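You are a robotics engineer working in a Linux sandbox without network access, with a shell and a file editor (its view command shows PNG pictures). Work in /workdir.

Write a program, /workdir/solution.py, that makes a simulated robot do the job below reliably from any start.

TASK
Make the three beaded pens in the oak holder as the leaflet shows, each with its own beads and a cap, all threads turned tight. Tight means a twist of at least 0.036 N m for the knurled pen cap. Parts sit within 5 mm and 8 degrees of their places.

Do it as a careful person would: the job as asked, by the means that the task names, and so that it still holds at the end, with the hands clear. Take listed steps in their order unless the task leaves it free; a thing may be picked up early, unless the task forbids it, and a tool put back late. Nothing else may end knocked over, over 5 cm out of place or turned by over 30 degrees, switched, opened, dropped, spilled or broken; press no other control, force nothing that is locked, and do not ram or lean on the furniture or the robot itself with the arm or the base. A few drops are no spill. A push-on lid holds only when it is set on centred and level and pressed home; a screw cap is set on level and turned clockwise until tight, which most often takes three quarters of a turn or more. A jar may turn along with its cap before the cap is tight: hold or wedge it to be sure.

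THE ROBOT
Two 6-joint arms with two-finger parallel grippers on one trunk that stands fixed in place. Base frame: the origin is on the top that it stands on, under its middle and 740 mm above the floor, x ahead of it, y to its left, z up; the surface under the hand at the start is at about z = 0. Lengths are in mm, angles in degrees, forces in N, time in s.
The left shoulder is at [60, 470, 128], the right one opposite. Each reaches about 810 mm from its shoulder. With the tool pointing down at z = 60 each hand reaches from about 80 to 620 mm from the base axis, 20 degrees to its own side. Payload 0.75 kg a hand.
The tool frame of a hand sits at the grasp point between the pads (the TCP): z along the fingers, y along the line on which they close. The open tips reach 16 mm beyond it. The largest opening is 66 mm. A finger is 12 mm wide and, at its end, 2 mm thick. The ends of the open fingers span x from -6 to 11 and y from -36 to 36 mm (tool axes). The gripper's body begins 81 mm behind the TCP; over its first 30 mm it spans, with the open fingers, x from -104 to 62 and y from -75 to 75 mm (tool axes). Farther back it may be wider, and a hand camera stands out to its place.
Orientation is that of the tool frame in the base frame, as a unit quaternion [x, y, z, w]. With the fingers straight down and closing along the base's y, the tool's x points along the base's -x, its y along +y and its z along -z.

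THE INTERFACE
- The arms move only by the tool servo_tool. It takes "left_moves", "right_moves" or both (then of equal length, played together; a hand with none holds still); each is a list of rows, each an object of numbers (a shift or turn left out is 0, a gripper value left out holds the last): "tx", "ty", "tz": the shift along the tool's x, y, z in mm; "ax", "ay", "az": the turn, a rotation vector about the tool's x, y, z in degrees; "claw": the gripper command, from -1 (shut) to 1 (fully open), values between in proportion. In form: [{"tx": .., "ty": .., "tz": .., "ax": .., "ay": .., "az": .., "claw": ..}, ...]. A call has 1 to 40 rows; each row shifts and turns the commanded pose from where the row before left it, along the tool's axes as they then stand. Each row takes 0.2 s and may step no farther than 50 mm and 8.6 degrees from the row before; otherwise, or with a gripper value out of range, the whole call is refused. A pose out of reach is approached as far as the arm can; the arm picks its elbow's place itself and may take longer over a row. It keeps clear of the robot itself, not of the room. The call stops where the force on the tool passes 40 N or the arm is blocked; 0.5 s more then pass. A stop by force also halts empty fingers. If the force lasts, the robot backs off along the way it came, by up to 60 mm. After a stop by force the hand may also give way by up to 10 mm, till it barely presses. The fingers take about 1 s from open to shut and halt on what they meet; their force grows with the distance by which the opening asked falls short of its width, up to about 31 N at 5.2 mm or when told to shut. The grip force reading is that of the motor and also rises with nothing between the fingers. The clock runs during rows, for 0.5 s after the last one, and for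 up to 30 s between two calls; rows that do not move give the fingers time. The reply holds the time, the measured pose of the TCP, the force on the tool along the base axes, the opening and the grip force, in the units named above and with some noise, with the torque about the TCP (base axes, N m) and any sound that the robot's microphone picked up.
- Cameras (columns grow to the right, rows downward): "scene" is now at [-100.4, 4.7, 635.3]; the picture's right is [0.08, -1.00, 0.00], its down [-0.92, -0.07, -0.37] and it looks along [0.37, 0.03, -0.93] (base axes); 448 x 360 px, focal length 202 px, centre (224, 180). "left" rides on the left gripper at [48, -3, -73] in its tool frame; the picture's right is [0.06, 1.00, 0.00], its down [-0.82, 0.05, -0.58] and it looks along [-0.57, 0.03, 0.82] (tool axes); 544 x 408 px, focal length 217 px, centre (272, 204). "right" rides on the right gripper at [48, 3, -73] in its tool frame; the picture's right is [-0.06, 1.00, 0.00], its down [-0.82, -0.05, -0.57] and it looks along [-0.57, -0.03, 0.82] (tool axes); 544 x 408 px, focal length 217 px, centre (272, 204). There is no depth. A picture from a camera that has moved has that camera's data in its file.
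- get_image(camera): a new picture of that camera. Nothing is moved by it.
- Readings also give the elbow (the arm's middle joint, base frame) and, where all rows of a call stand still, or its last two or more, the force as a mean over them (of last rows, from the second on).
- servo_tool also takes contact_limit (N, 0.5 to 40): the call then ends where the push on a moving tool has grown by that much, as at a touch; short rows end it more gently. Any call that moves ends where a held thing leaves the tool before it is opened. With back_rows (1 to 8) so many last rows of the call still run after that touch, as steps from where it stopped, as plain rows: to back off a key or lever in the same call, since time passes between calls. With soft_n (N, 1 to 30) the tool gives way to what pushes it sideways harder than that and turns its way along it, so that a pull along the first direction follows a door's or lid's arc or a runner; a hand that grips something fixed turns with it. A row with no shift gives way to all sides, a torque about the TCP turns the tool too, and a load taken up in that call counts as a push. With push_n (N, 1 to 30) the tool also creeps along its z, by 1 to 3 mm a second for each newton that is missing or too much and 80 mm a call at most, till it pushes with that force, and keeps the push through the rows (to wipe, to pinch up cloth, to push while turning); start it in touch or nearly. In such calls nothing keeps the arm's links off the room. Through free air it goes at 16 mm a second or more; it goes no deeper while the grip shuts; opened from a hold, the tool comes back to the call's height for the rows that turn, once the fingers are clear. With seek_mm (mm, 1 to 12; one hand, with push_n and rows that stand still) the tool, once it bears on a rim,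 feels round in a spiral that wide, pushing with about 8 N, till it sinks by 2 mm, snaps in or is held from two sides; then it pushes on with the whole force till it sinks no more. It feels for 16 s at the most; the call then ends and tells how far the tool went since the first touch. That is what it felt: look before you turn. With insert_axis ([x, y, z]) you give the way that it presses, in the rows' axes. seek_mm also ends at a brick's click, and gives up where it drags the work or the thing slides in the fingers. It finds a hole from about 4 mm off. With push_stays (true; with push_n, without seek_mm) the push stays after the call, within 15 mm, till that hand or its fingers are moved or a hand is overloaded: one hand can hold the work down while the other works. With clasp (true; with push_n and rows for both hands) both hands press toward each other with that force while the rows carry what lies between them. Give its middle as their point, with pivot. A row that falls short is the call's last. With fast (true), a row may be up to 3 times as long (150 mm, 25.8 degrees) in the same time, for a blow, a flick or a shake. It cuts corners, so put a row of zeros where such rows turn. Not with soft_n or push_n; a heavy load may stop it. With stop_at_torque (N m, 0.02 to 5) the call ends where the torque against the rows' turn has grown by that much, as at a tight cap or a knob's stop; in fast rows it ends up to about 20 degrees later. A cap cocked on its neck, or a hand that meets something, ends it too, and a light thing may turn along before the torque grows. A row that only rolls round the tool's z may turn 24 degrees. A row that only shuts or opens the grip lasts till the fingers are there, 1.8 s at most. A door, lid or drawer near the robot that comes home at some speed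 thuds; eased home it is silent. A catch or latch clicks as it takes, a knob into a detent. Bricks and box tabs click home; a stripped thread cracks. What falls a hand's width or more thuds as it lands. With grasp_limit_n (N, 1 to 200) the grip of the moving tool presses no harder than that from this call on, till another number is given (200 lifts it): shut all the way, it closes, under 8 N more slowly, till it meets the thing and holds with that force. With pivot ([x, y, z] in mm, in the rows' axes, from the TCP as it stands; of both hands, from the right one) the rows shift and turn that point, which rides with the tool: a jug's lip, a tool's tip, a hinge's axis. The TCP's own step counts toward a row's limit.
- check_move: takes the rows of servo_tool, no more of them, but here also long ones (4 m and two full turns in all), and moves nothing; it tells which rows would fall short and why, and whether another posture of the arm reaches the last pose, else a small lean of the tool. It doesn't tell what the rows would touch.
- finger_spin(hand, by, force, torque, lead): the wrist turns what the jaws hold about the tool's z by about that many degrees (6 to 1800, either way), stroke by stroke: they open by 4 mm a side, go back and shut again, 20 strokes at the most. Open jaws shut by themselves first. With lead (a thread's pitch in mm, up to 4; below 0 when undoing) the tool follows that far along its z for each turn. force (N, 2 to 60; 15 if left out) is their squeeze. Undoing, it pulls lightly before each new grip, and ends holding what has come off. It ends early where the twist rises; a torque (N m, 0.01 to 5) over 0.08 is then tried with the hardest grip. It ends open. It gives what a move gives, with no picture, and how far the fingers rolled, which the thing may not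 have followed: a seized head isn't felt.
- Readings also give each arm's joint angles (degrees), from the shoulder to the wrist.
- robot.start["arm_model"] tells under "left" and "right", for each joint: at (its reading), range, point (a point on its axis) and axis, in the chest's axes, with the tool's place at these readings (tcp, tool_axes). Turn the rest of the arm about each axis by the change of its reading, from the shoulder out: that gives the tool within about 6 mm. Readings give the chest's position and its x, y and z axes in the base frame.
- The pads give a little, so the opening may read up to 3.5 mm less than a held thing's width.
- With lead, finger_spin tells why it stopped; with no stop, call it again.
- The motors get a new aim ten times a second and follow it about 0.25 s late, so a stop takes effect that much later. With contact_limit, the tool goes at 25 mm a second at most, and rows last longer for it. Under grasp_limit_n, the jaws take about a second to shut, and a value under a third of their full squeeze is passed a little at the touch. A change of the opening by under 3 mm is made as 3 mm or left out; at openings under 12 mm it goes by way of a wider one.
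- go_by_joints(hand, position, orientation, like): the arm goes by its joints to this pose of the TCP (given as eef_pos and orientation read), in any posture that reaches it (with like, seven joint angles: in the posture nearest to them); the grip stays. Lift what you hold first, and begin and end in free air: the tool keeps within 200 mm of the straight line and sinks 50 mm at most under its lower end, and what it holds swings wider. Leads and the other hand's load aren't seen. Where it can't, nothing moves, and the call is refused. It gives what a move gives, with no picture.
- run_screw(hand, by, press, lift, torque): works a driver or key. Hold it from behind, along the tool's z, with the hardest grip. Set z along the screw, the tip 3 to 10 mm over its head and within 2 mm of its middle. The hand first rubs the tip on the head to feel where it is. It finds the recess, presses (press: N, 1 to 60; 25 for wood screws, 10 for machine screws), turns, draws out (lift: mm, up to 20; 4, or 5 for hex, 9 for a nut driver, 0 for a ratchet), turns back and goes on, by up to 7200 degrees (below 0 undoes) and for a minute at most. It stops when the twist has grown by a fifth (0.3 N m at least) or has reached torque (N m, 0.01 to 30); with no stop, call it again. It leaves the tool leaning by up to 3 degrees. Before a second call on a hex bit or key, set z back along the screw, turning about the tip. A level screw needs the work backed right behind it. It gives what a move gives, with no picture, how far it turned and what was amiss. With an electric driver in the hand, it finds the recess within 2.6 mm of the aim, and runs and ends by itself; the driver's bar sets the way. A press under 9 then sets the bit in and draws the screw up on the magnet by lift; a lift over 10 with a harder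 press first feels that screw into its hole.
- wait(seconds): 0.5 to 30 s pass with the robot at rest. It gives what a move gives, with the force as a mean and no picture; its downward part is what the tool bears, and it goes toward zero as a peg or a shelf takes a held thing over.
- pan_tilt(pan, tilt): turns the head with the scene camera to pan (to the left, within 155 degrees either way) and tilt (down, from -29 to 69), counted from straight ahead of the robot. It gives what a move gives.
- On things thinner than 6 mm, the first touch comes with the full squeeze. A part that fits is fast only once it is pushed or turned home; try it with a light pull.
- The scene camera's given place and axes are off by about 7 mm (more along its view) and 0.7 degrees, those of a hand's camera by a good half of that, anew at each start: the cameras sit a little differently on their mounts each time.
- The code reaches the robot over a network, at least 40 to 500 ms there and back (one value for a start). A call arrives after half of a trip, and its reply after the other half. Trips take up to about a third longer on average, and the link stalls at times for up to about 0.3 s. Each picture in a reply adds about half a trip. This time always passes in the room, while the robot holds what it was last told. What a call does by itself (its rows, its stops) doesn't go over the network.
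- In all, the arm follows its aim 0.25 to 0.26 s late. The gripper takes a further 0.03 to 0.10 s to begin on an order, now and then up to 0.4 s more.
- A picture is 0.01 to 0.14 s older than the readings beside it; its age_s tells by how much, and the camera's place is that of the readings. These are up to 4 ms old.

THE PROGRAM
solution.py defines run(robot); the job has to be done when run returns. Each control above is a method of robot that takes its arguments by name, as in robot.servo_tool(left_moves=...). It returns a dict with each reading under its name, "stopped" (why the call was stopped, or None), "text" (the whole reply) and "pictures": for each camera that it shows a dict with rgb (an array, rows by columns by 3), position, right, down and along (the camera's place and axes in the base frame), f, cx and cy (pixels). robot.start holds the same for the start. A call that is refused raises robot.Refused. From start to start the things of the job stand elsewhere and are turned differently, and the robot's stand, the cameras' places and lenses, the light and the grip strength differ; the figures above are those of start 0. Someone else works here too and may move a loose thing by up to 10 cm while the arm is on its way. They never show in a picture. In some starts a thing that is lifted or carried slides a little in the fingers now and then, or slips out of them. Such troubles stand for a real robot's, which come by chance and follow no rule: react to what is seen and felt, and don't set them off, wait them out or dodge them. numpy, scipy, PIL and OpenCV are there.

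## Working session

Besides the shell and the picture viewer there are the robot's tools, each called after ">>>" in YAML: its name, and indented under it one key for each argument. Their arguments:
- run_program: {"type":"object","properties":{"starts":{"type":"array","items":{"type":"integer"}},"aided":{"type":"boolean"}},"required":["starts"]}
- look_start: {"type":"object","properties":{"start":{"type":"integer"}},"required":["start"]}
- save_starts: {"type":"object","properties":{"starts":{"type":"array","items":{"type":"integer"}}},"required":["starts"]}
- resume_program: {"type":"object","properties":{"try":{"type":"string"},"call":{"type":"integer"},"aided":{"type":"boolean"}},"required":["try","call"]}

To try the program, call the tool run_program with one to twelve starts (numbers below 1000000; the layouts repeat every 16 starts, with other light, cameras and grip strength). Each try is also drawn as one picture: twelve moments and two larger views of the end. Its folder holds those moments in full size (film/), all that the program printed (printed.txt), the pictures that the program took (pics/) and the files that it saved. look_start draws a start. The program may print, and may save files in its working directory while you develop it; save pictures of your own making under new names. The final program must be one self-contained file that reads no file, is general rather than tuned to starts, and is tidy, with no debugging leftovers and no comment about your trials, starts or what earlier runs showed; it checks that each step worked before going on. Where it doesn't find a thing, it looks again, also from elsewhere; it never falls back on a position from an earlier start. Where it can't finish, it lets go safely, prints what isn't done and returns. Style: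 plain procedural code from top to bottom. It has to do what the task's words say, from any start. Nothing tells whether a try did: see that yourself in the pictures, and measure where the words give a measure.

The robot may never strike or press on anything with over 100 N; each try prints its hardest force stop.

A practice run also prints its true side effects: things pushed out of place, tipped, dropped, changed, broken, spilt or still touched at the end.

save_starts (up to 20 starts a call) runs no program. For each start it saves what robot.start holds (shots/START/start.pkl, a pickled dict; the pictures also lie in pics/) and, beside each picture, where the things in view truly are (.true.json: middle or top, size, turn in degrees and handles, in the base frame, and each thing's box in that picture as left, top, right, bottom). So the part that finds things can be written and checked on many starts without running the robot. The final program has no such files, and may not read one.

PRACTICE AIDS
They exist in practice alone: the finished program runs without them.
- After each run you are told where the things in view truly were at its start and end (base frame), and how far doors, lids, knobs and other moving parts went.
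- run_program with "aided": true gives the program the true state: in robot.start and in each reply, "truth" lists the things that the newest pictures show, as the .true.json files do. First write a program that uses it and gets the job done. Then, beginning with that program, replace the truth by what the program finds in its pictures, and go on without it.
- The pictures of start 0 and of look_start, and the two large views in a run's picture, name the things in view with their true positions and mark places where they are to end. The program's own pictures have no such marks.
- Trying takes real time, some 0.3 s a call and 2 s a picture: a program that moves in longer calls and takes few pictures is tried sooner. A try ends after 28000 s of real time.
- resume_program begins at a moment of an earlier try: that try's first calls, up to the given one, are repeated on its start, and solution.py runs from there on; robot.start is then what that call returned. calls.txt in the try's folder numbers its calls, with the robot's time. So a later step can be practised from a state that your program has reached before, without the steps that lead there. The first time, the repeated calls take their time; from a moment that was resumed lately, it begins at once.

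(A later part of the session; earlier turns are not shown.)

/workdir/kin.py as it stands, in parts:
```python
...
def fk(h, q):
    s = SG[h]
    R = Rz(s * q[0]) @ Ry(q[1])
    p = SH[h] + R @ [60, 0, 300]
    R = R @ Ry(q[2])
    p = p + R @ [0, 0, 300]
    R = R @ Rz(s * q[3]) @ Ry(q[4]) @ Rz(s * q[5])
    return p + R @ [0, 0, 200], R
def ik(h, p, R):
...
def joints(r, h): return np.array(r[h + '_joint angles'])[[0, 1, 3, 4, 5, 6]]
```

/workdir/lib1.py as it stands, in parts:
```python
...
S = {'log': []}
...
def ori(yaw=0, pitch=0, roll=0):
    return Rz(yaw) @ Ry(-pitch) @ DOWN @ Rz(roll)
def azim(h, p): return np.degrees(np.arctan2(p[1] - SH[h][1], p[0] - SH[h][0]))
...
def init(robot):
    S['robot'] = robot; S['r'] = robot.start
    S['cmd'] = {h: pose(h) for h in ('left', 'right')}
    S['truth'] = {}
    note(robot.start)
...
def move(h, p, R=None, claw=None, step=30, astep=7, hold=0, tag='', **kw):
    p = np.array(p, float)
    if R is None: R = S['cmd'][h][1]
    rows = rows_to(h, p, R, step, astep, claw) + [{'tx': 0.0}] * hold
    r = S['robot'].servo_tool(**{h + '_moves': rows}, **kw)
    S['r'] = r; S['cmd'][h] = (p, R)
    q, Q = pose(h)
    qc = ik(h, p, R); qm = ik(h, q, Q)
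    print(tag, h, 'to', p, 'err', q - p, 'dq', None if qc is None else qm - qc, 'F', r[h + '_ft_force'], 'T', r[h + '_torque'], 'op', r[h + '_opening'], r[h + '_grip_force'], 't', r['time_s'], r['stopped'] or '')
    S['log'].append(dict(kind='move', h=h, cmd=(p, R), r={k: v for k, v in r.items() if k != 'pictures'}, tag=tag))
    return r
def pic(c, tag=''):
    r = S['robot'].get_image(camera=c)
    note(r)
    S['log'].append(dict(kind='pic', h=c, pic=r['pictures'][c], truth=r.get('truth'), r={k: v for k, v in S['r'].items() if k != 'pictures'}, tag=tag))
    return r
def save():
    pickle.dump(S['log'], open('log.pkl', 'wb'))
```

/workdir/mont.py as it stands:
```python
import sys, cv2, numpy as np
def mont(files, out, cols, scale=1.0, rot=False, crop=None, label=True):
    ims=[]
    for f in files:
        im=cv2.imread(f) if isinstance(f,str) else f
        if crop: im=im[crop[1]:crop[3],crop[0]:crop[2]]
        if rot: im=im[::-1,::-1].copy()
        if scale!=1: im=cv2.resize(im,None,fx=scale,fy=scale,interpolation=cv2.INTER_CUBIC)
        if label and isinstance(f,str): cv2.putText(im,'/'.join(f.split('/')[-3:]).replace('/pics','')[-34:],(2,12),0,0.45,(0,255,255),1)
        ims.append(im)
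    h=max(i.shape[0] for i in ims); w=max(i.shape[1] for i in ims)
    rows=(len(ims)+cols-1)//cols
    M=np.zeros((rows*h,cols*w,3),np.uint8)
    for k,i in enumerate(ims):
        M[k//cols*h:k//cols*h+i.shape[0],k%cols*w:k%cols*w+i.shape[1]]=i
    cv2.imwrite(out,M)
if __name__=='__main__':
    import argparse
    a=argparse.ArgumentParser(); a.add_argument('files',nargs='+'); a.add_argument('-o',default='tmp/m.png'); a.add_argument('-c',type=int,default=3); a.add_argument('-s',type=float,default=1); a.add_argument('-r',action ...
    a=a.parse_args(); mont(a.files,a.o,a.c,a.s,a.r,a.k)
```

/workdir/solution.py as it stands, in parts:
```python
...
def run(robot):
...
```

>>> run_program:
  starts: [0,14,9]
  aided: true

```text
start 0: the program ran to its end; ended at 175 s after 121 calls; force stops 0; side effects: none; picture: runs/004_start0/film.png
truly, at the start (base frame, mm): oak pen holder middle [284.0, -17.0, 23.0], turned -175.0 degrees; pink pen blank middle [363.0, 225.0, 82.0], turned -94.0 degrees; purple round bead middle [323.0, -270.0, 16.0], turned 143.0 degrees; white cube bead middle [396.0, -215.0, 16.0], turned -116.0 degrees; orange faceted bead middle [182.0, -293.0, 16.0], turned 152.0 degrees; teal pen blank middle [370.0, 345.0, 82.0], turned -94.0 degrees; yellow cube bead middle [422.0, -310.0, 16.0], turned -155.0 degrees; black round bead middle [377.0, -176.0, 16.0], turned -142.0 degrees; purple pen blank middle [367.0, 285.0, 82.0], turned -94.0 degrees; pink round bead middle [258.0, -182.0, 16.0], turned 67.0 degrees; blue cube bead middle [264.0, -127.0, 16.0], turned 49.0 degrees; brown round bead middle [305.0, -196.0, 16.0], turned -90.0 degrees; bead board middle [305.0, -224.0, 7.0], turned -90.0 degrees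; brown round bead middle [375.0, -252.0, 16.0], turned -90.0 degrees; brown round bead middle [235.0, -251.0, 16.0], turned -90.0 degrees; pen blank board middle [307.0, 289.0, 23.0], turned -94.0 degrees
truly, at the end (base frame, mm): oak pen holder middle [284.0, -17.0, 23.0], turned -175.0 degrees; pink pen blank middle [363.0, 225.0, 82.0], turned -94.0 degrees; purple round bead middle [323.0, -270.0, 16.0], turned 143.0 degrees; white cube bead middle [396.0, -215.0, 16.0], turned -116.0 degrees; orange faceted bead middle [182.0, -293.0, 16.0], turned 152.0 degrees; teal pen blank middle [370.0, 345.0, 82.0], turned -94.0 degrees; yellow cube bead middle [422.0, -310.0, 16.0], turned -155.0 degrees; black round bead middle [377.0, -176.0, 16.0], turned -142.0 degrees; purple pen blank middle [367.0, 285.0, 82.0], turned -94.0 degrees; green faceted bead middle [182.0, -150.0, 16.0], turned 147.0 degrees; pink round bead middle [258.0, -182.0, 16.0], turned 67.0 degrees; blue cube bead middle [264.0, -127.0, 16.0], turned 49.0 degrees; knurled pen cap middle [223.0, 330.0, 16.0], turned 172.0 degrees; brown round bead middle [305.0, -196.0, 16.0], turned -90.0 degrees; bead board middle [305.0, -224.0, 7.0], turned -90.0 degrees; brown round bead middle [375.0, -252.0, 16.0], turned -90.0 degrees
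to [ 300. -150.  175.] err [-1.2 -1.2 -3.8] dq [-0.02  0.26  0.39  0.1   0.07 -0.13] F [-2.7, -2.5, -5.1] T [0.09, -0.01, -0.05] op 0.0 24.0 t 158.0 
step right to [ 300. -150.  176.] err [-1.1 -0.8 -3.4] dq [ 0.03  0.25  0.32  0.05  0.04 -0.08] F [-4.3, -4.5, -4.7] T [0.08, -0.07, 0.04] op 0.0 24.0 t 159.1 
step right to [ 300. -150.  175.] err [-1.  -0.8 -2.3] dq [ 0.02  0.23  0.13  0.05  0.25 -0.09] F [0.8, -0.2, -1.9] T [-0.05, 0.08, 0.03] op 0.0 24.6 t 160.3 
step right to [ 300. -150.  174.] err [-0.7 -0.3 -1.2] dq [ 0.    0.21 -0.05  0.1   0.3  -0.11] F [0.5, 1.3, -1.0] T [-0.12, 0.08, 0.05] op 0.0 24.3 t 161.5 
step right to [ 300. -150.  173.] err [-0.2  0.2  0. ] dq [-0.04  0.21 -0.28  0.15  0.38 -0.16] F [1.8, 2.3, 0.3] T [-0.14, 0.06, -0.05] op 0.0 24.3 t 162.6 
step right to [ 300. -150.  172.] err [0.2 0.7 0.9] dq [ 0.01  0.17 -0.4   0.05  0.34 -0.1 ] F [3.4, 3.1, 2.0] T [-0.07, 0.09, 0.01] op 0.0 24.1 t 163.8 
step right to [ 300. -150.  171.] err [0.4 0.7 1.8] dq [-0.04  0.07 -0.44  0.1   0.32 -0.15] F [2.0, 2.3, 3.7] T [-0.09, 0.08, 0.03] op 0.0 24.4 t 164.9 
step right to [ 300. -150.  170.] err [0.7 1.2 1.9] dq [-0.05  0.07 -0.46  0.16  0.19 -0.18] F [3.3, 3.6, 3.5] T [-0.08, 0.08, -0.03] op 0.0 24.2 t 166.1 
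step right to [ 300. -150.  169.] err [0.9 1.3 2.5] dq [-0.07  0.09 -0.61  0.16  0.31 -0.19] F [2.6, 3.2, 2.6] T [-0.1, 0.09, -0.02] op 0.0 24.5 t 167.2 
step right to [ 300. -150.  168.] err [0.5 1.1 2.7] dq [-0.04  0.01 -0.53  0.16  0.32 -0.17] F [2.3, 3.7, 3.1] T [-0.07, 0.07, 0.01] op 0.0 24.1 t 168.3 
step right to [ 300. -150.  167.] err [0.3 0.7 1.5] dq [-0.03  0.06 -0.37  0.1   0.26 -0.14] F [2.9, 4.1, 2.7] T [-0.07, 0.05, 0.03] op 0.0 24.2 t 169.5 
step right to [ 300. -150.  166.] err [0.5 0.9 2.2] dq [-0.06 -0.01 -0.41  0.16  0.22 -0.18] F [1.4, 2.0, 1.9] T [-0.11, 0.11, 0.04] op 0.0 23.7 t 170.6 
step right to [ 300. -150.  167.] err [0.2 0.5 1. ] dq [-0.03  0.03 -0.24  0.1   0.15 -0.15] F [-2.0, -1.9, -1.4] T [0.06, -0.04, 0.03] op 0.0 24.4 t 171.7 
step right to [ 300. -150.  168.] err [-0.2  0.   0.1] dq [-0.    0.04 -0.08  0.05  0.14 -0.11] F [0.0, -1.7, -1.0] T [0.07, -0.08, 0.04] op 0.0 23.3 t 172.8 
step right to [ 300. -150.  169.] err [-0.4 -0.4 -0.9] dq [-0.04  0.06  0.1   0.1   0.05 -0.16] F [-0.2, -0.6, -1.9] T [0.09, -0.04, 0.05] op 0.0 23.8 t 174.0 
step right to [ 300. -150.  170.] err [-0.5 -0.4 -1.8] dq [-0.03  0.07  0.25  0.1  -0.12 -0.15] F [0.5, -0.2, -0.7] T [0.12, -0.06, -0.01] op 0.0 24.0 t 175.2

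start 14: the program ran to its end; ended at 128 s after 121 calls; force stops 0; side effects: none; picture: runs/004_start14/film.png
truly, at the start (base frame, mm): oak pen holder middle [261.0, 51.0, 23.0], turned -45.0 degrees; pink pen blank middle [416.0, 243.0, 82.0], turned -86.0 degrees; purple round bead middle [470.0, -288.0, 16.0], turned -143.0 degrees; white cube bead middle [442.0, -193.0, 16.0], turned -126.0 degrees; orange faceted bead middle [275.0, -147.0, 16.0], turned -90.0 degrees; teal pen blank middle [407.0, 362.0, 82.0], turned -86.0 degrees; yellow cube bead middle [218.0, -127.0, 16.0], turned -97.0 degrees; red faceted bead middle [151.0, -290.0, 8.0], turned -80.0 degrees; black round bead middle [376.0, -151.0, 16.0], turned 44.0 degrees; purple pen blank middle [411.0, 302.0, 82.0], turned -86.0 degrees; green faceted bead middle [169.0, -337.0, 8.0], turned 35.0 degrees; pink round bead middle [368.0, -286.0, 16.0], turned 60.0 degrees; blue cube bead middle [307.0, -245.0, 16.0], turned 26.0 degrees; knurled pen cap middle [247.0, 287.0, 16.0], turned -180.0 degrees; knurled pen cap middle [231.0, 204.0, 16.0], turned 35.0 degrees; knurled pen cap middle [279.0, 384.0, 16.0], turned -169.0 degrees
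truly, at the end (base frame, mm): oak pen holder middle [261.0, 51.0, 23.0], turned -45.0 degrees; pink pen blank middle [416.0, 243.0, 82.0], turned -86.0 degrees; purple round bead middle [470.0, -288.0, 16.0], turned -143.0 degrees; white cube bead middle [442.0, -193.0, 16.0], turned -126.0 degrees; orange faceted bead middle [275.0, -147.0, 16.0], turned -90.0 degrees; teal pen blank middle [407.0, 362.0, 82.0], turned -86.0 degrees; yellow cube bead middle [218.0, -127.0, 16.0], turned -97.0 degrees; red faceted bead middle [151.0, -290.0, 8.0], turned -80.0 degrees; black round bead middle [376.0, -151.0, 16.0], turned 44.0 degrees; purple pen blank middle [411.0, 302.0, 82.0], turned -86.0 degrees; green faceted bead middle [169.0, -337.0, 8.0], turned 35.0 degrees; pink round bead middle [368.0, -286.0, 16.0], turned 60.0 degrees; blue cube bead middle [307.0, -245.0, 16.0], turned 26.0 degrees; knurled pen cap middle [247.0, 287.0, 16.0], turned -180.0 degrees; knurled pen cap middle [231.0, 204.0, 16.0], turned 35.0 degrees; knurled pen cap middle [279.0, 384.0, 16.0], turned -169.0 degrees
step right to [ 300. -150.  175.] err [ 0.3 -2.2 -4.6] dq [-0.28  0.13  0.71  0.1  -0.38  0.12] F [-1.3, -2.4, -4.0] T [0.12, -0.06, 0.07] op 0.0 25.4 t 115.6 
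step right to [ 300. -150.  176.] err [ 0.4 -1.6 -3.9] dq [-0.24  0.21  0.47  0.1  -0.22  0.16] F [-2.6, -2.8, -4.5] T [0.11, -0.07, 0.04] op 0.0 25.8 t 116.4 
step right to [ 300. -150.  175.] err [ 0.5 -1.4 -2.7] dq [-0.25  0.12  0.36  0.16 -0.17  0.13] F [1.7, 2.5, -1.1] T [-0.1, 0.1, 0.05] op 0.0 25.2 t 117.3 
step right to [ 300. -150.  174.] err [ 1.2 -1.  -1.7] dq [-0.27  0.17  0.1   0.1  -0.06  0.12] F [2.5, 2.1, -0.6] T [-0.09, 0.08, 0.07] op 0.0 25.8 t 118.1 
step right to [ 300. -150.  173.] err [ 1.5 -0.4 -0.7] dq [-0.26  0.1   0.01  0.1  -0.15  0.14] F [4.0, 4.4, 1.9] T [-0.11, 0.13, 0.04] op 0.0 25.9 t 118.9 
step right to [ 300. -150.  172.] err [1.8 0.  0.2] dq [-0.23  0.1  -0.17  0.05 -0.08  0.17] F [3.1, 3.7, 2.2] T [-0.08, 0.08, 0.03] op 0.0 25.5 t 119.8 
step right to [ 300. -150.  171.] err [ 1.4 -0.3 -0.2] dq [-0.21  0.02  0.01  0.05 -0.19  0.19] F [4.7, 5.5, 2.0] T [-0.09, 0.12, 0.07] op 0.0 25.6 t 120.6 
step right to [ 300. -150.  170.] err [ 1.4 -0.3  0.7] dq [-0.21 -0.01 -0.12  0.05 -0.02  0.19] F [1.5, 2.9, 0.8] T [-0.07, 0.1, 0.02] op 0.0 25.9 t 121.4 
step right to [ 300. -150.  169.] err [1.8 0.1 1.7] dq [-0.22 -0.1  -0.19  0.05 -0.12  0.18] F [2.1, 3.3, 2.5] T [-0.09, 0.14, 0.02] op 0.0 25.7 t 122.2 
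step right to [ 300. -150.  168.] err [2.  0.5 2.1] dq [-0.26 -0.06 -0.32  0.16 -0.08  0.12] F [2.7, 4.6, 2.9] T [-0.12, 0.12, 0.03] op 0.0 25.5 t 123.0 
step right to [ 300. -150.  167.] err [1.9 0.6 2.3] dq [-0.24 -0.07 -0.35  0.16 -0.04  0.14] F [3.7, 2.3, 2.8] T [-0.12, 0.08, 0.08] op 0.0 26.1 t 123.8 
step right to [ 300. -150.  166.] err [2.  0.4 2.7] dq [-0.25 -0.17 -0.3   0.1  -0.1   0.15] F [2.7, 3.1, 3.8] T [-0.09, 0.14, 0.07] op 0.0 25.1 t 124.6 
step right to [ 300. -150.  167.] err [2.  0.4 1.6] dq [-0.27 -0.06 -0.22  0.16 -0.18  0.11] F [1.9, 3.5, 2.4] T [-0.02, 0.07, 0.05] op 0.0 25.5 t 125.4 
step right to [ 300. -150.  168.] err [1.9 0.2 0.5] dq [-0.28 -0.07  0.    0.16 -0.39  0.11] F [0.8, 1.6, 0.0] T [0.08, -0.06, -0.02] op 0.0 25.6 t 126.2 
step right to [ 300. -150.  169.] err [ 1.7 -0.3 -0.4] dq [-0.27 -0.04  0.14  0.1  -0.4   0.12] F [0.5, 0.3, 0.9] T [0.09, -0.07, -0.04] op 0.0 25.4 t 127.0 
step right to [ 300. -150.  170.] err [ 1.  -1.1 -1.4] dq [-0.26 -0.04  0.33  0.1  -0.34  0.13] F [0.7, 0.1, -1.8] T [0.13, -0.04, -0.02] op 0.0 25.4 t 127.9

start 9: the program ran to its end; ended at 121 s after 121 calls; force stops 0; side effects: none; picture: runs/004_start9/film.png
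truly, at the start (base frame, mm): oak pen holder middle [283.0, -85.0, 23.0], turned 26.0 degrees; pink pen blank middle [405.0, 120.0, 82.0], turned -90.0 degrees; purple round bead middle [343.0, -436.0, 16.0], turned -73.0 degrees; white cube bead middle [379.0, -392.0, 16.0], turned 64.0 degrees; teal pen blank middle [405.0, 240.0, 82.0], turned -90.0 degrees; yellow cube bead middle [312.0, -294.0, 16.0], turned 175.0 degrees; red faceted bead middle [246.0, -399.0, 16.0], turned -13.0 degrees; black round bead middle [469.0, -425.0, 16.0], turned 80.0 degrees; purple pen blank middle [405.0, 180.0, 82.0], turned -90.0 degrees; green faceted bead middle [281.0, -473.0, 8.0], turned 164.0 degrees; pink round bead middle [471.0, -233.0, 16.0], turned -32.0 degrees; blue cube bead middle [499.0, -368.0, 8.0], turned -101.0 degrees; pen blank board middle [345.0, 180.0, 23.0], turned -90.0 degrees; brown round bead middle [415.0, -357.0, 16.0], turned -90.0 degrees; brown round bead middle [345.0, -302.0, 16.0], turned -90.0 degrees; brown round bead middle [275.0, -357.0, 16.0], turned -90.0 degrees
truly, at the end (base frame, mm): oak pen holder middle [283.0, -85.0, 23.0], turned 26.0 degrees; pink pen blank middle [405.0, 120.0, 82.0], turned -90.0 degrees; teal pen blank middle [405.0, 240.0, 82.0], turned -90.0 degrees; purple pen blank middle [405.0, 180.0, 82.0], turned -90.0 degrees; pink round bead middle [471.0, -233.0, 16.0], turned -32.0 degrees; knurled pen cap middle [242.0, 192.0, 16.0], turned -18.0 degrees; knurled pen cap middle [81.0, 121.0, 8.0], turned -142.0 degrees; knurled pen cap middle [243.0, 131.0, 16.0], turned -39.0 degrees; bead board middle [345.0, -330.0, 7.0], turned -90.0 degrees; yellow tie-dyed t-shirt middle [306.0, 471.0,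 34.0], its own corners (two of the hem, then the upper outer ends) [[385.0, 479.0, 2.0], [314.0, 468.0, 1.0], [257.0, 569.0, 1.0], [360.0, 395.0, 1.0]], the middle of its top edge [218.0, 495.0, 8.0], 20% lying open; pen blank board middle [345.0, 180.0, 23.0], turned -90.0 degrees; beaded pen leaflet middle [613.0, -29.0, 133.0], turned -89.0 degrees
ht to [ 300. -150.  175.] err [ 0.1 -1.9 -6.9] dq [ 0.03  0.73  0.36 -0.42  0.14 -0.11] F [-0.5, -2.2, -4.4] T [0.09, -0.12, 0.05] op 0.0 25.8 t 109.0 
step right to [ 300. -150.  176.] err [-0.2 -2.5 -7.2] dq [-0.01  0.68  0.48 -0.36  0.17 -0.16] F [-0.8, -2.1, -4.8] T [0.11, -0.11, 0.02] op 0.0 26.1 t 109.8 
step right to [ 300. -150.  175.] err [-0.1 -2.4 -6. ] dq [-0.01  0.67  0.26 -0.36  0.4  -0.17] F [-1.1, -1.3, -4.4] T [0.08, -0.1, 0.0] op 0.0 26.1 t 110.6 
step right to [ 300. -150.  174.] err [ 0.1 -2.1 -4.9] dq [ 0.01  0.64  0.09 -0.42  0.5  -0.13] F [1.5, 2.1, 0.2] T [-0.15, 0.08, -0.02] op 0.0 25.4 t 111.4 
step right to [ 300. -150.  173.] err [ 0.2 -1.8 -3.7] dq [ 0.05  0.6  -0.09 -0.47  0.61 -0.08] F [-0.2, -0.1, -1.3] T [-0.07, 0.01, 0.05] op 0.0 25.7 t 112.2 
step right to [ 300. -150.  172.] err [ 1.1 -0.6 -2.8] dq [ 0.03  0.59 -0.25 -0.41  0.38 -0.01] F [2.4, 4.9, 1.3] T [-0.11, 0.03, 0.02] op 0.0 25.9 t 112.9 
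step right to [ 300. -150.  171.] err [ 1.3 -0.3 -1.8] dq [ 0.    0.53 -0.36 -0.36  0.4  -0.04] F [2.4, 2.9, 1.8] T [-0.1, 0.08, 0.02] op 0.0 25.3 t 113.7 
step right to [ 300. -150.  170.] err [ 1.3 -0.3 -0.9] dq [ 0.    0.5  -0.5  -0.36  0.56 -0.04] F [2.8, 2.3, 1.6] T [-0.11, 0.09, 0.06] op 0.0 26.2 t 114.5 
step right to [ 300. -150.  169.] err [1.4 0.  0. ] dq [ 0.04  0.46 -0.62 -0.41  0.62  0.  ] F [3.8, 4.4, 2.8] T [-0.13, 0.06, 0.02] op 0.0 25.9 t 115.3 
step right to [ 300. -150.  168.] err [1.6 0.2 0.5] dq [ 0.06  0.43 -0.68 -0.47  0.61  0.03] F [3.1, 4.5, 3.2] T [-0.08, 0.06, 0.0] op 0.0 25.2 t 116.1 
step right to [ 300. -150.  167.] err [1.8 0.3 1.3] dq [-0.    0.41 -0.81 -0.36  0.7  -0.05] F [2.4, 4.4, 3.5] T [-0.15, 0.06, 0.05] op 0.0 25.9 t 116.9 
step right to [ 300. -150.  166.] err [1.7 0.5 1.7] dq [ 0.05  0.35 -0.8  -0.41  0.66  0.02] F [1.8, 4.0, 2.8] T [-0.11, 0.1, -0.01] op 0.0 26.1 t 117.7 
step right to [ 300. -150.  167.] err [1.5 0.2 0.3] dq [ 0.02  0.39 -0.59 -0.36  0.5  -0.02] F [4.0, 3.8, 2.8] T [-0.09, 0.06, 0.03] op 0.0 26.0 t 118.5 
step right to [ 300. -150.  168.] err [ 1.4  0.1 -0.8] dq [ 0.03  0.4  -0.38 -0.36  0.29 -0.02] F [1.8, 1.5, 1.3] T [0.06, -0.03, 0.03] op 0.0 26.2 t 119.3 
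step right to [ 300. -150.  169.] err [ 1.5 -0.2 -1.8] dq [ 0.02  0.5  -0.32 -0.42  0.29 -0.02] F [0.9, 0.6, -0.4] T [0.13, -0.07, 0.03] op 0.0 25.9 t 120.0 
step right to [ 300. -150.  170.] err [ 1.2 -0.6 -2.8] dq [-0.01  0.5  -0.13 -0.36  0.2  -0.06] F [0.3, 1.5, -1.5] T [0.12, -0.08, 0.02] op 0.0 25.4 t 120.8
```

```bash
cd /workdir; head -c 700 runs/004_start0/printed.txt; echo; cat > an1.py <<'EOF'
from kin import *
import pickle, sys
from scipy.optimize import least_squares
np.set_printoptions(precision=2,suppress=True,linewidth=220)
def things(t):
    if isinstance(t,dict): return t.get('things') or sum([things(v) for v in t.values()],[])
    return t
for s in [0,14,9]:
    L=pickle.load(open(f'runs/004_start{s}/log.pkl','rb'))
    D=[]
    for e in L:
        if e['kind']=='pic' and e['tag']=='cal':
            T=[t for t in things(e['truth']) if 'bead' in t['name'] and 'box' in t and t['size'][0]<30 and t['tilt']==0 and t['box'][1]>0 and t['box'][0]>0 and t['box'][2]<544 and t['box'][3]<408]
            c=e['pic']; r=e['r']
            p,R=np.array(r['right_eef_pos']),Rot.from_quat(r['right_orientation']).as_matrix()
            P=np.array([t['centre'] for t in T]); uv=np.array([[(t['box'][0]+t['box'][2])/2,(t['box'][1]+t['box'][3])/2] for t in T])
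            R0=np.array([c['right'],c['down'],c['along']]).T
            if len(T)<4: continue
            def res(x):
                Rc=Rot.from_rotvec(x[3:6],degrees=True).as_matrix()@R0
                Q=(P-c['position']-x[:3])@Rc
                return np.r_[(Q[:,:2]/Q[:,2:]*217.1+[272,204]-uv).ravel()/0.3, x[:3]/20, x[3:6]/10]
            o=least_squares(res,np.zeros(6),loss='cauchy')
            D.append((ik('right',p,R),P,uv,R.T@(c['position']-p),R.T@R0))
            if s==0: print(len(T),joints(r,'right'),o.x,np.abs(o.fun[:-6]).mean()*.3, R.T@(c['position']-p))
    def model(x,q):
        a=np.radians([q[1]+11.3,q[1]+q[2],q[1]+q[2]+q[4]])
        d=x[:6].copy()
        if len(x)>12:
            t3=np.sin(a[2]); t2=2*np.sin(a[1])+t3*.5; t1=np.sin(a[0])*3+t2
            d+=[0,x[12]*t1,x[13]*t2,0,x[14]*t3,0]
        return fk('right',q+d)
    def res(x):
        out=[]
        for q,P,uv,pc,Rc in D:
            p,R=model(x,q)
            Q=(P-p-R@(pc+x[6:9]))@(R@Rot.from_rotvec(x[9:12],degrees=True).as_matrix()@Rc)
            out.append((Q[:,:2]/Q[:,2:]*217.1+[272,204]-uv).ravel())
        return np.r_[np.concatenate(out),x[9:12]/.5]
    for n in (12,15):
        o=least_squares(res,np.zeros(n),loss='soft_l1',f_scale=.5)
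        print(s,o.x,np.median(np.abs(o.fun)),np.percentile(np.abs(o.fun),90))
EOF
python3 an1.py
```

```text
[{'name': 'oak pen holder', 'centre': [284.0, -17.0, 23.0], 'size': [190.0, 70.0, 45.0], 'yaw': -175.0, 'tilt': 0, 'foot_top_z': [0.0, 45.0]}, {'name': 'pink pen blank', 'centre': [363.0, 225.0, 82.0], 'size': [12.0, 12.0, 138.0], 'yaw': -94.0, 'tilt': 0, 'foot_top_z': [13.0, 151.0]}, {'name': 'purple round bead', 'centre': [323.0, -270.0, 16.0], 'size': [18.0, 18.0, 16.0], 'yaw': 143.0, 'tilt': 0, 'foot_top_z': [8.0, 24.0]}, {'name': 'white cube bead', 'centre': [396.0, -215.0, 16.0], 'size': [16.0, 16.0, 16.0], 'yaw': -116.0, 'tilt': 0, 'foot_top_z': [8.0, 24.0]}, {'name': 'orange faceted bead', 'centre': [182.0, -293.0, 16.0], 'size': [20.0, 17.0, 16.0], 'yaw': 152.0, 'tilt': 0, 'foot_topTraceback (most recent call last):
  File "/workdir/an1.py", line 41, in <module>
    o=least_squares(res,np.zeros(n),loss='soft_l1',f_scale=.5)
    return func(*args, **kwargs)
    vector_fun = VectorFunction(
        fun_wrapped,
    ...<6 lines>...
        workers=workers
    )
    self._update_fun()
    ~~~~~~~~~~~~~~~~^^
    self.f = self.fun_wrapped(xp_copy(self.x))
             ~~~~~~~~~~~~~~~~^^^^^^^^^^^^^^^^^
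    return np.atleast_1d(self.fun(x))
                         ~~~~~~~~^^^
    return self.f(x, *self.args, **self.kwargs)
           ~~~~~~^^^^^^^^^^^^^^^^^^^^^^^^^^^^^^
  File "/workdir/an1.py", line 39, in res
    return np.r_[np.concatenate(out),x[9:12]/.5]
                 ~~~~~~~~~~~~~~^^^^^
ValueError: need at least one array to concatenate
```

```bash
cd /workdir; cat > an1.py <<'EOF'
from kin import *
import pickle, sys, cv2
from scipy.optimize import least_squares
np.set_printoptions(precision=2,suppress=True,linewidth=220)
HUE=dict(purple=(255,295),pink=(315,348),blue=(205,240),green=(90,150),yellow=(38,62),red=(350,368))
def blobs(rgb):
    im=rgb.astype(np.float32)
    g=im.reshape(-1,3); w=g[g.sum(1)>np.percentile(g.sum(1),80)].mean(0); im=im/w*w.mean()
    hsv=cv2.cvtColor(im/255,cv2.COLOR_RGB2HSV)
    ch=im.max(2)-im.min(2)
    out={}
    for n,(a,b) in HUE.items():
        m=(((hsv[...,0]-a)%360<b-a)&(hsv[...,1]>.38)&(ch>22)).astype(np.uint8)
        cs,_=cv2.findContours(m,cv2.RETR_EXTERNAL,cv2.CHAIN_APPROX_NONE)
        out[n]=[]
        for c in cs:
            hl=cv2.convexHull(c); M=cv2.moments(hl)
            if M['m00']>60 and c[:,0,0].min()>0 and c[:,0,1].min()>0 and c[:,0,0].max()<543 and c[:,0,1].max()<407: out[n].append((M['m10']/M['m00']+.5,M['m01']/M['m00']+.5,M['m00']))
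    return out
for s in [0,14,9]:
    L=pickle.load(open(f'runs/004_start{s}/log.pkl','rb'))
    D=[]
    TT={t['name']:t for e in L if e['kind']=='pic' for t in e['truth']}
    for e in L:
        if e['kind']=='pic' and e['tag']=='cal':
            c=e['pic']; r=e['r']; B=blobs(c['rgb'])
            p,R=np.array(r['right_eef_pos']),Rot.from_quat(r['right_orientation']).as_matrix()
            R0=np.array([c['right'],c['down'],c['along']]).T
            P=[];uv=[]
            for n,t in TT.items():
                if n.split()[0] in HUE and 'bead' in n:
                    Q=(t['centre']-c['position'])@R0
                    if Q[2]<20: continue
                    u=Q[:2]/Q[2]*217.1+[272,204]; A=np.pi*(9*217/Q[2])**2*np.linalg.norm(Q)/Q[2]
                    k=[b for b in B[n.split()[0]] if np.hypot(b[0]-u[0],b[1]-u[1])<45 and .65<b[2]/A<1.6]
                    if len(k)==1: P.append(t['centre']); uv.append(k[0][:2])
            if len(P)<4: continue
            P=np.array(P); uv=np.array(uv)
            def res(x):
                Rc=Rot.from_rotvec(x[3:6],degrees=True).as_matrix()@R0
                Q=(P-c['position']-x[:3])@Rc
                return np.r_[(Q[:,:2]/Q[:,2:]*217.1+[272,204]-uv).ravel()/0.3, x[:3]/20, x[3:6]/10]
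            o=least_squares(res,np.zeros(6),loss='soft_l1')
            D.append((ik('right',p,R),P,uv,R.T@(c['position']-p),R.T@R0))
            if s==14: print(len(P),joints(r,'right'),o.x,round(np.abs(o.fun[:-6]).mean()*.3,2), R.T@(c['position']-p))
    pc0=np.mean([d[3] for d in D],0)
    def model(x,q):
        a=np.radians([q[1]+11.3,q[1]+q[2],q[1]+q[2]+q[4]])
        d=x[:6].copy()
        if len(x)>12:
            t3=np.sin(a[2]); t2=2*np.sin(a[1])+t3*.5; t1=np.sin(a[0])*3+t2
            d+=[0,x[12]*t1,x[13]*t2,0,x[14]*t3,0]
        return fk('right',q+d)
    def res(x):
        out=[]
        for q,P,uv,pc,Rc in D:
            p,R=model(x,q)
            Q=(P-p-R@(pc0+x[6:9]))@(R@Rot.from_rotvec(x[9:12],degrees=True).as_matrix()@Rc)
            out.append((Q[:,:2]/Q[:,2:]*217.1+[272,204]-uv).ravel())
        return np.r_[np.concatenate(out),x[9:12]/.5]
    for n in (12,15):
        o=least_squares(res,np.zeros(n),loss='soft_l1',f_scale=.5)
        print(s,len(D),o.x,np.median(np.abs(o.fun)),np.percentile(np.abs(o.fun),90))
EOF
python3 an1.py
```

```text
0 12 [-0.44 -0.21  0.67  0.92 -0.55 -0.66 -1.81  1.26  2.83 -0.17  0.09  0.  ] 0.298470880278785 0.881723499371654
0 12 [-0.44  0.18  2.15  0.91 -0.12 -0.67 -1.77  1.38  3.79 -0.13  0.09  0.   -0.09 -0.97  0.61] 0.2678567184448468 0.8224199244416185
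4 [ 38.   -6.3 108.    0.5  74.7 -51.7] [  1.13  33.91 -13.75  -7.1   -2.68  -0.08] 0.06 [ 48.36   1.61 -73.42]
4 [ 50.3 -42.4 132.5   0.   75.3 -15.3] [  9.24  21.25 -10.33  -2.95  -3.07  -0.62] 0.06 [ 47.74   1.68 -73.53]
6 [ 36.1 -25.  128.5   0.6  68.6 -73.7] [ -1.52  13.55 -13.96  -1.83  -2.61   0.04] 0.64 [ 48.72   1.56 -73.51]
4 [ 35.9  13.9  84.    0.8  98.9 -48. ] [ -3.66  26.85 -18.03  -6.6   -3.08  -0.26] 0.09 [ 48.11   1.36 -73.7 ]
4 [ 56.8   2.6 100.5   0.   85.2  -3.7] [  4.24  14.91 -18.17  -1.98  -3.45  -0.13] 0.16 [ 47.45   1.57 -73.41]
14 5 [  1.24   0.07  -0.04  -3.29  -0.8    1.93 -12.55   1.52  15.68   0.05  -0.01   0.  ] 0.3136991831199367 1.176025038308441
14 5 [  1.13  -0.77  -1.79  -3.22  -0.46   1.81 -12.83   1.32  18.86  -0.02  -0.06   0.     0.16   0.84   0.2 ] 0.2860151083186224 1.121335312118907
9 8 [-1.42  0.57 -0.43  3.08  1.5  -3.84 -9.27 -3.99  5.48 -0.39  0.06  0.  ] 0.6758236193670939 1.9553178305962262
9 8 [-1.49  1.37 -2.16  3.13  1.93 -3.92 -9.47 -3.97  7.78 -0.27  0.06  0.   -0.38  0.68 -0.4 ] 0.5359715492777859 1.695533480611283
```

```bash
cd /workdir
python3 - <<'EOF'
import pickle, cv2, numpy as np
from mont import mont
ims=[]
for s in [0,14]:
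    L=pickle.load(open(f'runs/004_start{s}/log.pkl','rb'))
    for e in L:
        if e['kind']=='pic' and e['h']=='left':
            print(e['r']['left_opening'])
            im=(255*(e['pic']['rgb']/255.)**.5).astype(np.uint8)[...,::-1].copy()
            ims.append(im)
mont(ims[:4],'tmp/a.png',2,1.5,True)
EOF
```

```text
66.0
32.9
17.0
0.0
65.9
33.0
17.0
0.0
```

View /workdir/tmp/a.png

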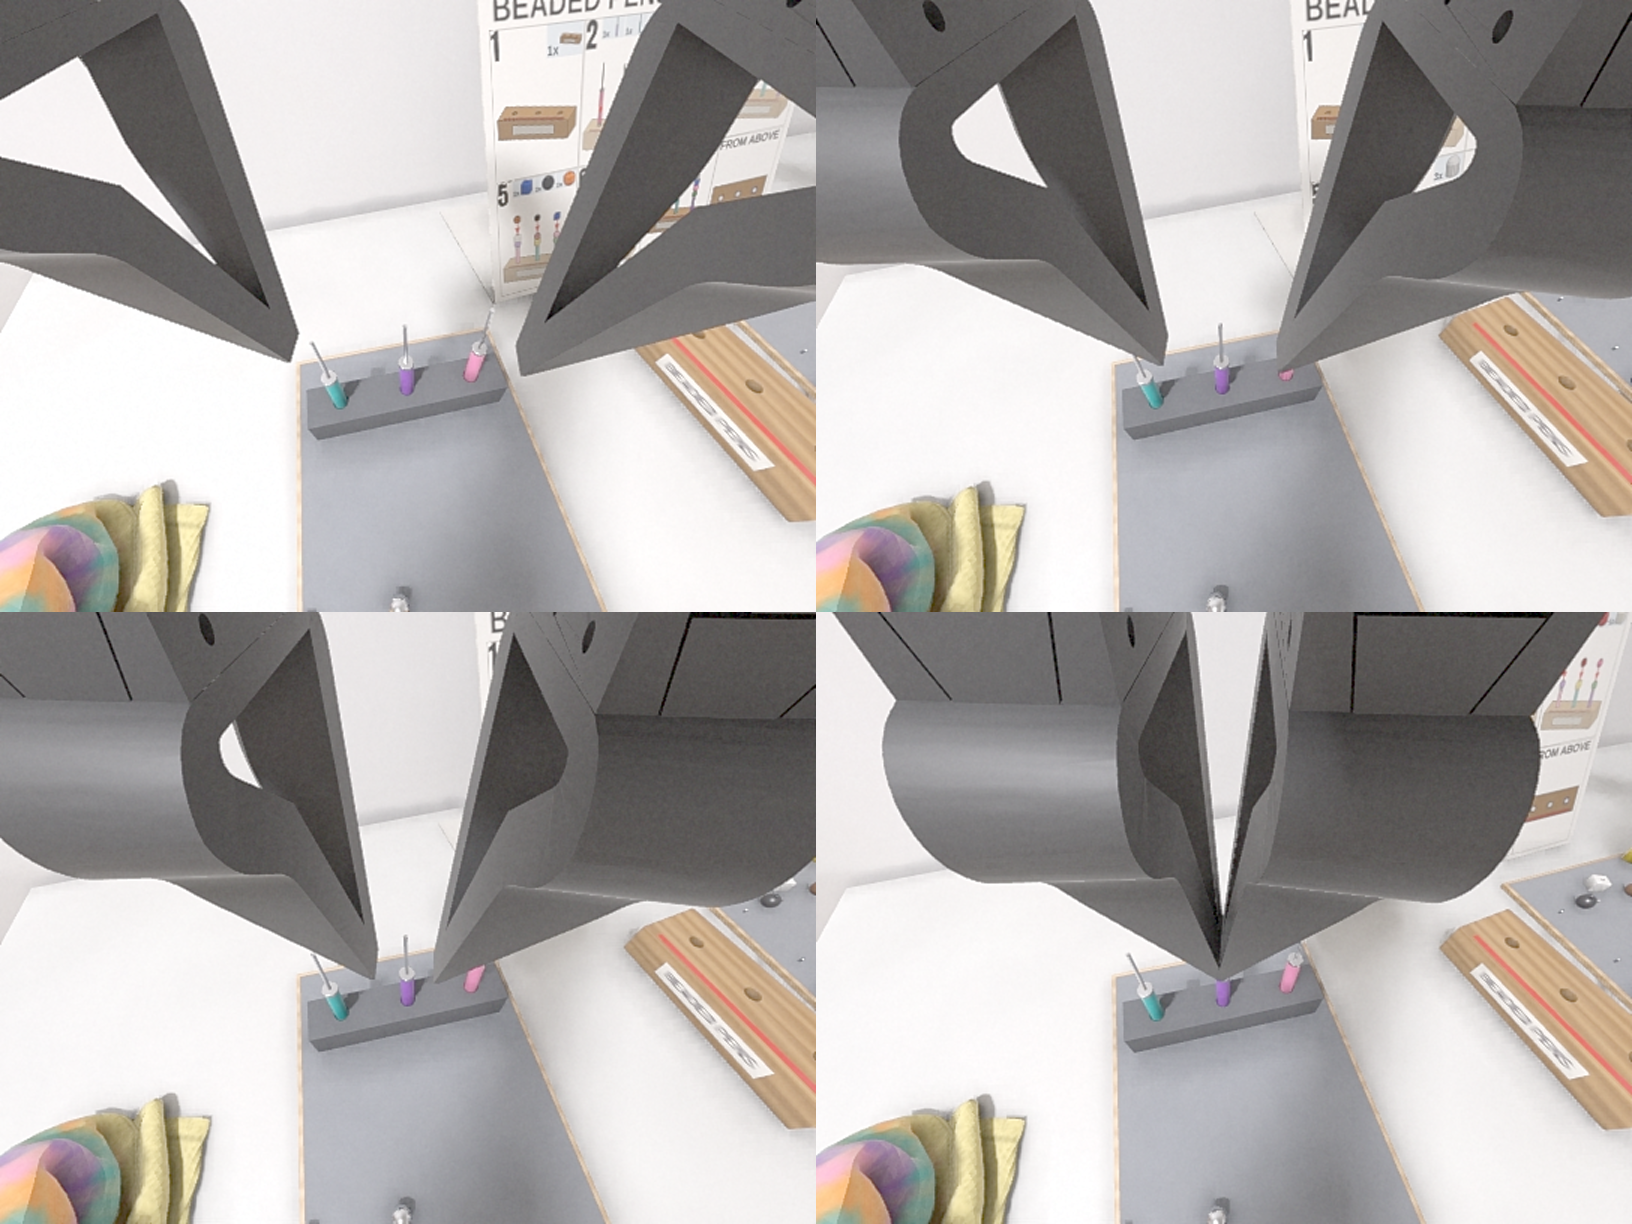

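```bash
cd /workdir; sed -i "s/    print(tag, h, 'to', p/    out(tag, h, 'to', p/" lib1.py; cat >> lib1.py <<'EOF'
def out(*a):
    print(*a, file=open('out.txt', 'a'))
def truth(name):
    return [t for t in S['rawtruth'] if name in t['name']]
EOF
cat kin.py lib1.py > solution.py; cat >> solution.py <<'EOF'
PARK = {'left': [250, 330, 260], 'right': [250, -330, 260]}
def run(robot):
    init(robot)
    rng = np.random.default_rng(2)
    b = np.array(truth('holder')[0]['centre']); b[2] = 45
    for h in PARK: move(h, PARK[h], ori(azim(h, PARK[h])))
    robot.pan_tilt(pan=0, tilt=62); pic('scene', 'scene')
    for h in PARK:
        for k in range(24):
            for _ in range(100000):
                p = np.array([b[0] + rng.uniform(-160, 120), b[1] + rng.uniform(-160, 160), rng.uniform(90, 200) if h == 'right' else rng.uniform(170, 220)])
                R = ori(azim(h, p), rng.uniform(-15, 45), rng.uniform(-160, 160))
                q = ik(h, p, R)
                if q is None or q[2] < 22 or q[4] > 122 or np.hypot(p[0], p[1]) < 180 or p[0] > 400 or abs(q[5]) > 165: continue
                if k and abs(q[5] - q0[5]) > 150: continue
                c = p + R @ [48, 0, -73]; a = R @ [-0.57, 0, 0.82]
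                v = b - c
                if 0.93 < a @ v / np.linalg.norm(v) and (R.T @ v / np.linalg.norm(v))[0] > -0.42: break
            q0 = q
            move(h, p, R)
            pic(h, 'cal')
        for c in (1, .6, .2, -.2, -.6, -1):
            move(h, p, R, claw=c, hold=3); pic(h, 'claw')
        move(h, PARK[h], ori(azim(h, PARK[h])), claw=1)
    move('left', [300, 120, 150], ori(0), claw=-.5)
    move('right', [300, -60, 190], ori(90, 50)); pic('right', 'body')
    move('left', [300, 120, 150], ori(-90), claw=-.5); pic('right', 'body')
    save()
EOF
```

```text
(no output)
```

>>> run_program:
  starts: [0,14,11]
  aided: true

```text
start 0: the program ran to its end; ended at 244 s after 131 calls; force stops 0; side effects: none; picture: runs/005_start0/film.png
truly, at the start (base frame, mm): oak pen holder middle [284.0, -17.0, 23.0], turned -175.0 degrees; pink pen blank middle [363.0, 225.0, 82.0], turned -94.0 degrees; purple round bead middle [323.0, -270.0, 16.0], turned 143.0 degrees; white cube bead middle [396.0, -215.0, 16.0], turned -116.0 degrees; orange faceted bead middle [182.0, -293.0, 16.0], turned 152.0 degrees; teal pen blank middle [370.0, 345.0, 82.0], turned -94.0 degrees; yellow cube bead middle [422.0, -310.0, 16.0], turned -155.0 degrees; black round bead middle [377.0, -176.0, 16.0], turned -142.0 degrees; purple pen blank middle [367.0, 285.0, 82.0], turned -94.0 degrees; pink round bead middle [258.0, -182.0, 16.0], turned 67.0 degrees; blue cube bead middle [264.0, -127.0, 16.0], turned 49.0 degrees; brown round bead middle [305.0, -196.0, 16.0], turned -90.0 degrees; bead board middle [305.0, -224.0, 7.0], turned -90.0 degrees; brown round bead middle [375.0, -252.0, 16.0], turned -90.0 degrees; brown round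 bead middle [235.0, -251.0, 16.0], turned -90.0 degrees; pen blank board middle [307.0, 289.0, 23.0], turned -94.0 degrees
truly, at the end (base frame, mm): oak pen holder middle [284.0, -17.0, 23.0], turned -175.0 degrees; pink pen blank middle [363.0, 225.0, 82.0], turned -94.0 degrees; purple round bead middle [323.0, -270.0, 16.0], turned 143.0 degrees; white cube bead middle [396.0, -215.0, 16.0], turned -116.0 degrees; teal pen blank middle [370.0, 345.0, 82.0], turned -94.0 degrees; yellow cube bead middle [422.0, -310.0, 16.0], turned -155.0 degrees; black round bead middle [377.0, -176.0, 16.0], turned -142.0 degrees; purple pen blank middle [367.0, 285.0, 82.0], turned -94.0 degrees; pink round bead middle [258.0, -182.0, 16.0], turned 67.0 degrees; blue cube bead middle [264.0, -127.0, 16.0], turned 49.0 degrees; knurled pen cap middle [228.0, 398.0, 16.0], turned -172.0 degrees; knurled pen cap middle [81.0, 212.0, 8.0], turned -67.0 degrees; knurled pen cap middle [223.0, 330.0, 16.0], turned 172.0 degrees; brown round bead middle [305.0, -196.0, 16.0], turned -90.0 degrees; pen blank board middle [307.0, 289.0, 23.0], turned -94.0 degrees; bead board middle [305.0, -224.0, 7.0], turned -90.0 degrees

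start 14: the program ran to its end; ended at 176 s after 131 calls; force stops 0; side effects: none; picture: runs/005_start14/film.png
truly, at the start (base frame, mm): oak pen holder middle [261.0, 51.0, 23.0], turned -45.0 degrees; pink pen blank middle [416.0, 243.0, 82.0], turned -86.0 degrees; purple round bead middle [470.0, -288.0, 16.0], turned -143.0 degrees; white cube bead middle [442.0, -193.0, 16.0], turned -126.0 degrees; orange faceted bead middle [275.0, -147.0, 16.0], turned -90.0 degrees; teal pen blank middle [407.0, 362.0, 82.0], turned -86.0 degrees; yellow cube bead middle [218.0, -127.0, 16.0], turned -97.0 degrees; red faceted bead middle [151.0, -290.0, 8.0], turned -80.0 degrees; black round bead middle [376.0, -151.0, 16.0], turned 44.0 degrees; purple pen blank middle [411.0, 302.0, 82.0], turned -86.0 degrees; green faceted bead middle [169.0, -337.0, 8.0], turned 35.0 degrees; pink round bead middle [368.0, -286.0, 16.0], turned 60.0 degrees; blue cube bead middle [307.0, -245.0, 16.0], turned 26.0 degrees; knurled pen cap middle [247.0, 287.0, 16.0], turned -180.0 degrees; knurled pen cap middle [231.0, 204.0, 16.0], turned 35.0 degrees; knurled pen cap middle [279.0, 384.0, 16.0], turned -169.0 degrees
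truly, at the end (base frame, mm): oak pen holder middle [261.0, 51.0, 23.0], turned -45.0 degrees; pink pen blank middle [416.0, 243.0, 82.0], turned -86.0 degrees; purple round bead middle [470.0, -288.0, 16.0], turned -143.0 degrees; white cube bead middle [442.0, -193.0, 16.0], turned -126.0 degrees; orange faceted bead middle [275.0, -147.0, 16.0], turned -90.0 degrees; teal pen blank middle [407.0, 362.0, 82.0], turned -86.0 degrees; yellow cube bead middle [218.0, -127.0, 16.0], turned -97.0 degrees; red faceted bead middle [151.0, -290.0, 8.0], turned -80.0 degrees; black round bead middle [376.0, -151.0, 16.0], turned 44.0 degrees; purple pen blank middle [411.0, 302.0, 82.0], turned -86.0 degrees; green faceted bead middle [169.0, -337.0, 8.0], turned 35.0 degrees; blue cube bead middle [307.0, -245.0, 16.0], turned 26.0 degrees; knurled pen cap middle [247.0, 287.0, 16.0], turned -180.0 degrees; knurled pen cap middle [231.0, 204.0, 16.0], turned 35.0 degrees; knurled pen cap middle [279.0, 384.0, 16.0], turned -169.0 degrees; brown round bead middle [345.0, -202.0, 16.0], turned -90.0 degrees

start 11: the program ran to its end; ended at 182 s after 131 calls; force stops 0; side effects: none; picture: runs/005_start11/film.png
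truly, at the start (base frame, mm): oak pen holder middle [300.0, 75.0, 23.0], turned -58.0 degrees; pink pen blank middle [405.0, 270.0, 82.0], turned -90.0 degrees; purple round bead middle [470.0, -203.0, 16.0], turned 73.0 degrees; white cube bead middle [442.0, -138.0, 16.0], turned 52.0 degrees; orange faceted bead middle [218.0, -95.0, 16.0], turned 89.0 degrees; teal pen blank middle [405.0, 390.0, 82.0], turned -90.0 degrees; yellow cube bead middle [432.0, -61.0, 8.0], turned -86.0 degrees; red faceted bead middle [220.0, -134.0, 16.0], turned 31.0 degrees; black round bead middle [305.0, -98.0, 16.0], turned 1.0 degrees; purple pen blank middle [405.0, 330.0, 82.0], turned -90.0 degrees; green faceted bead middle [244.0, -260.0, 16.0], turned -155.0 degrees; pink round bead middle [328.0, -316.0, 8.0], turned 127.0 degrees; knurled pen cap middle [284.0, 266.0, 16.0], turned -121.0 degrees; brown round bead middle [345.0, -152.0, 16.0], turned -90.0 degrees; pen blank board middle [345.0, 330.0, 23.0], turned -90.0 degrees; bead board middle [345.0, -180.0, 7.0], turned -90.0 degrees
truly, at the end (base frame, mm): oak pen holder middle [300.0, 75.0, 23.0], turned -58.0 degrees; pink pen blank middle [405.0, 270.0, 82.0], turned -90.0 degrees; orange faceted bead middle [218.0, -95.0, 16.0], turned 89.0 degrees; teal pen blank middle [405.0, 390.0, 82.0], turned -90.0 degrees; red faceted bead middle [220.0, -134.0, 16.0], turned 31.0 degrees; black round bead middle [305.0, -98.0, 16.0], turned 1.0 degrees; purple pen blank middle [405.0, 330.0, 82.0], turned -90.0 degrees; knurled pen cap middle [284.0, 266.0, 16.0], turned -121.0 degrees; knurled pen cap middle [238.0, 301.0, 16.0], turned 92.0 degrees; knurled pen cap middle [116.0, 280.0, 8.0], turned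 67.0 degrees; bead board middle [345.0, -180.0, 7.0], turned -90.0 degrees; brown round bead middle [275.0, -207.0, 16.0], turned -90.0 degrees; pen blank board middle [345.0, 330.0, 23.0], turned -90.0 degrees; beaded pen leaflet middle [604.0, -7.0, 133.0], turned -88.0 degrees
```

```bash
cd /workdir; cat > dev.py <<'EOF'
import pickle, cv2, numpy as np
from mont import mont
np.set_printoptions(precision=2,suppress=True,linewidth=220)
def load(run): return pickle.load(open(f'runs/{run}/log.pkl','rb'))
def pics(run,tag=None,h=None): return [e for e in load(run) if e['kind']=='pic' and (tag is None or e['tag']==tag) and (h is None or e['h']==h)]
def bgr(e,g=1.): return (255*(e['pic']['rgb']/255.)**g).astype(np.uint8)[...,::-1].copy()
EOF
python3 - <<'EOF'
from dev import *
a=pics('005_start14','body'); b=pics('005_start11','cal'); c=pics('005_start14','scene')
mont([bgr(e,.6) for e in a]+[bgr(c[0])]+[bgr(e) for e in b[0:48:8]],'tmp/a.png',3,1.,True)
EOF
```

```text
(no output)
```

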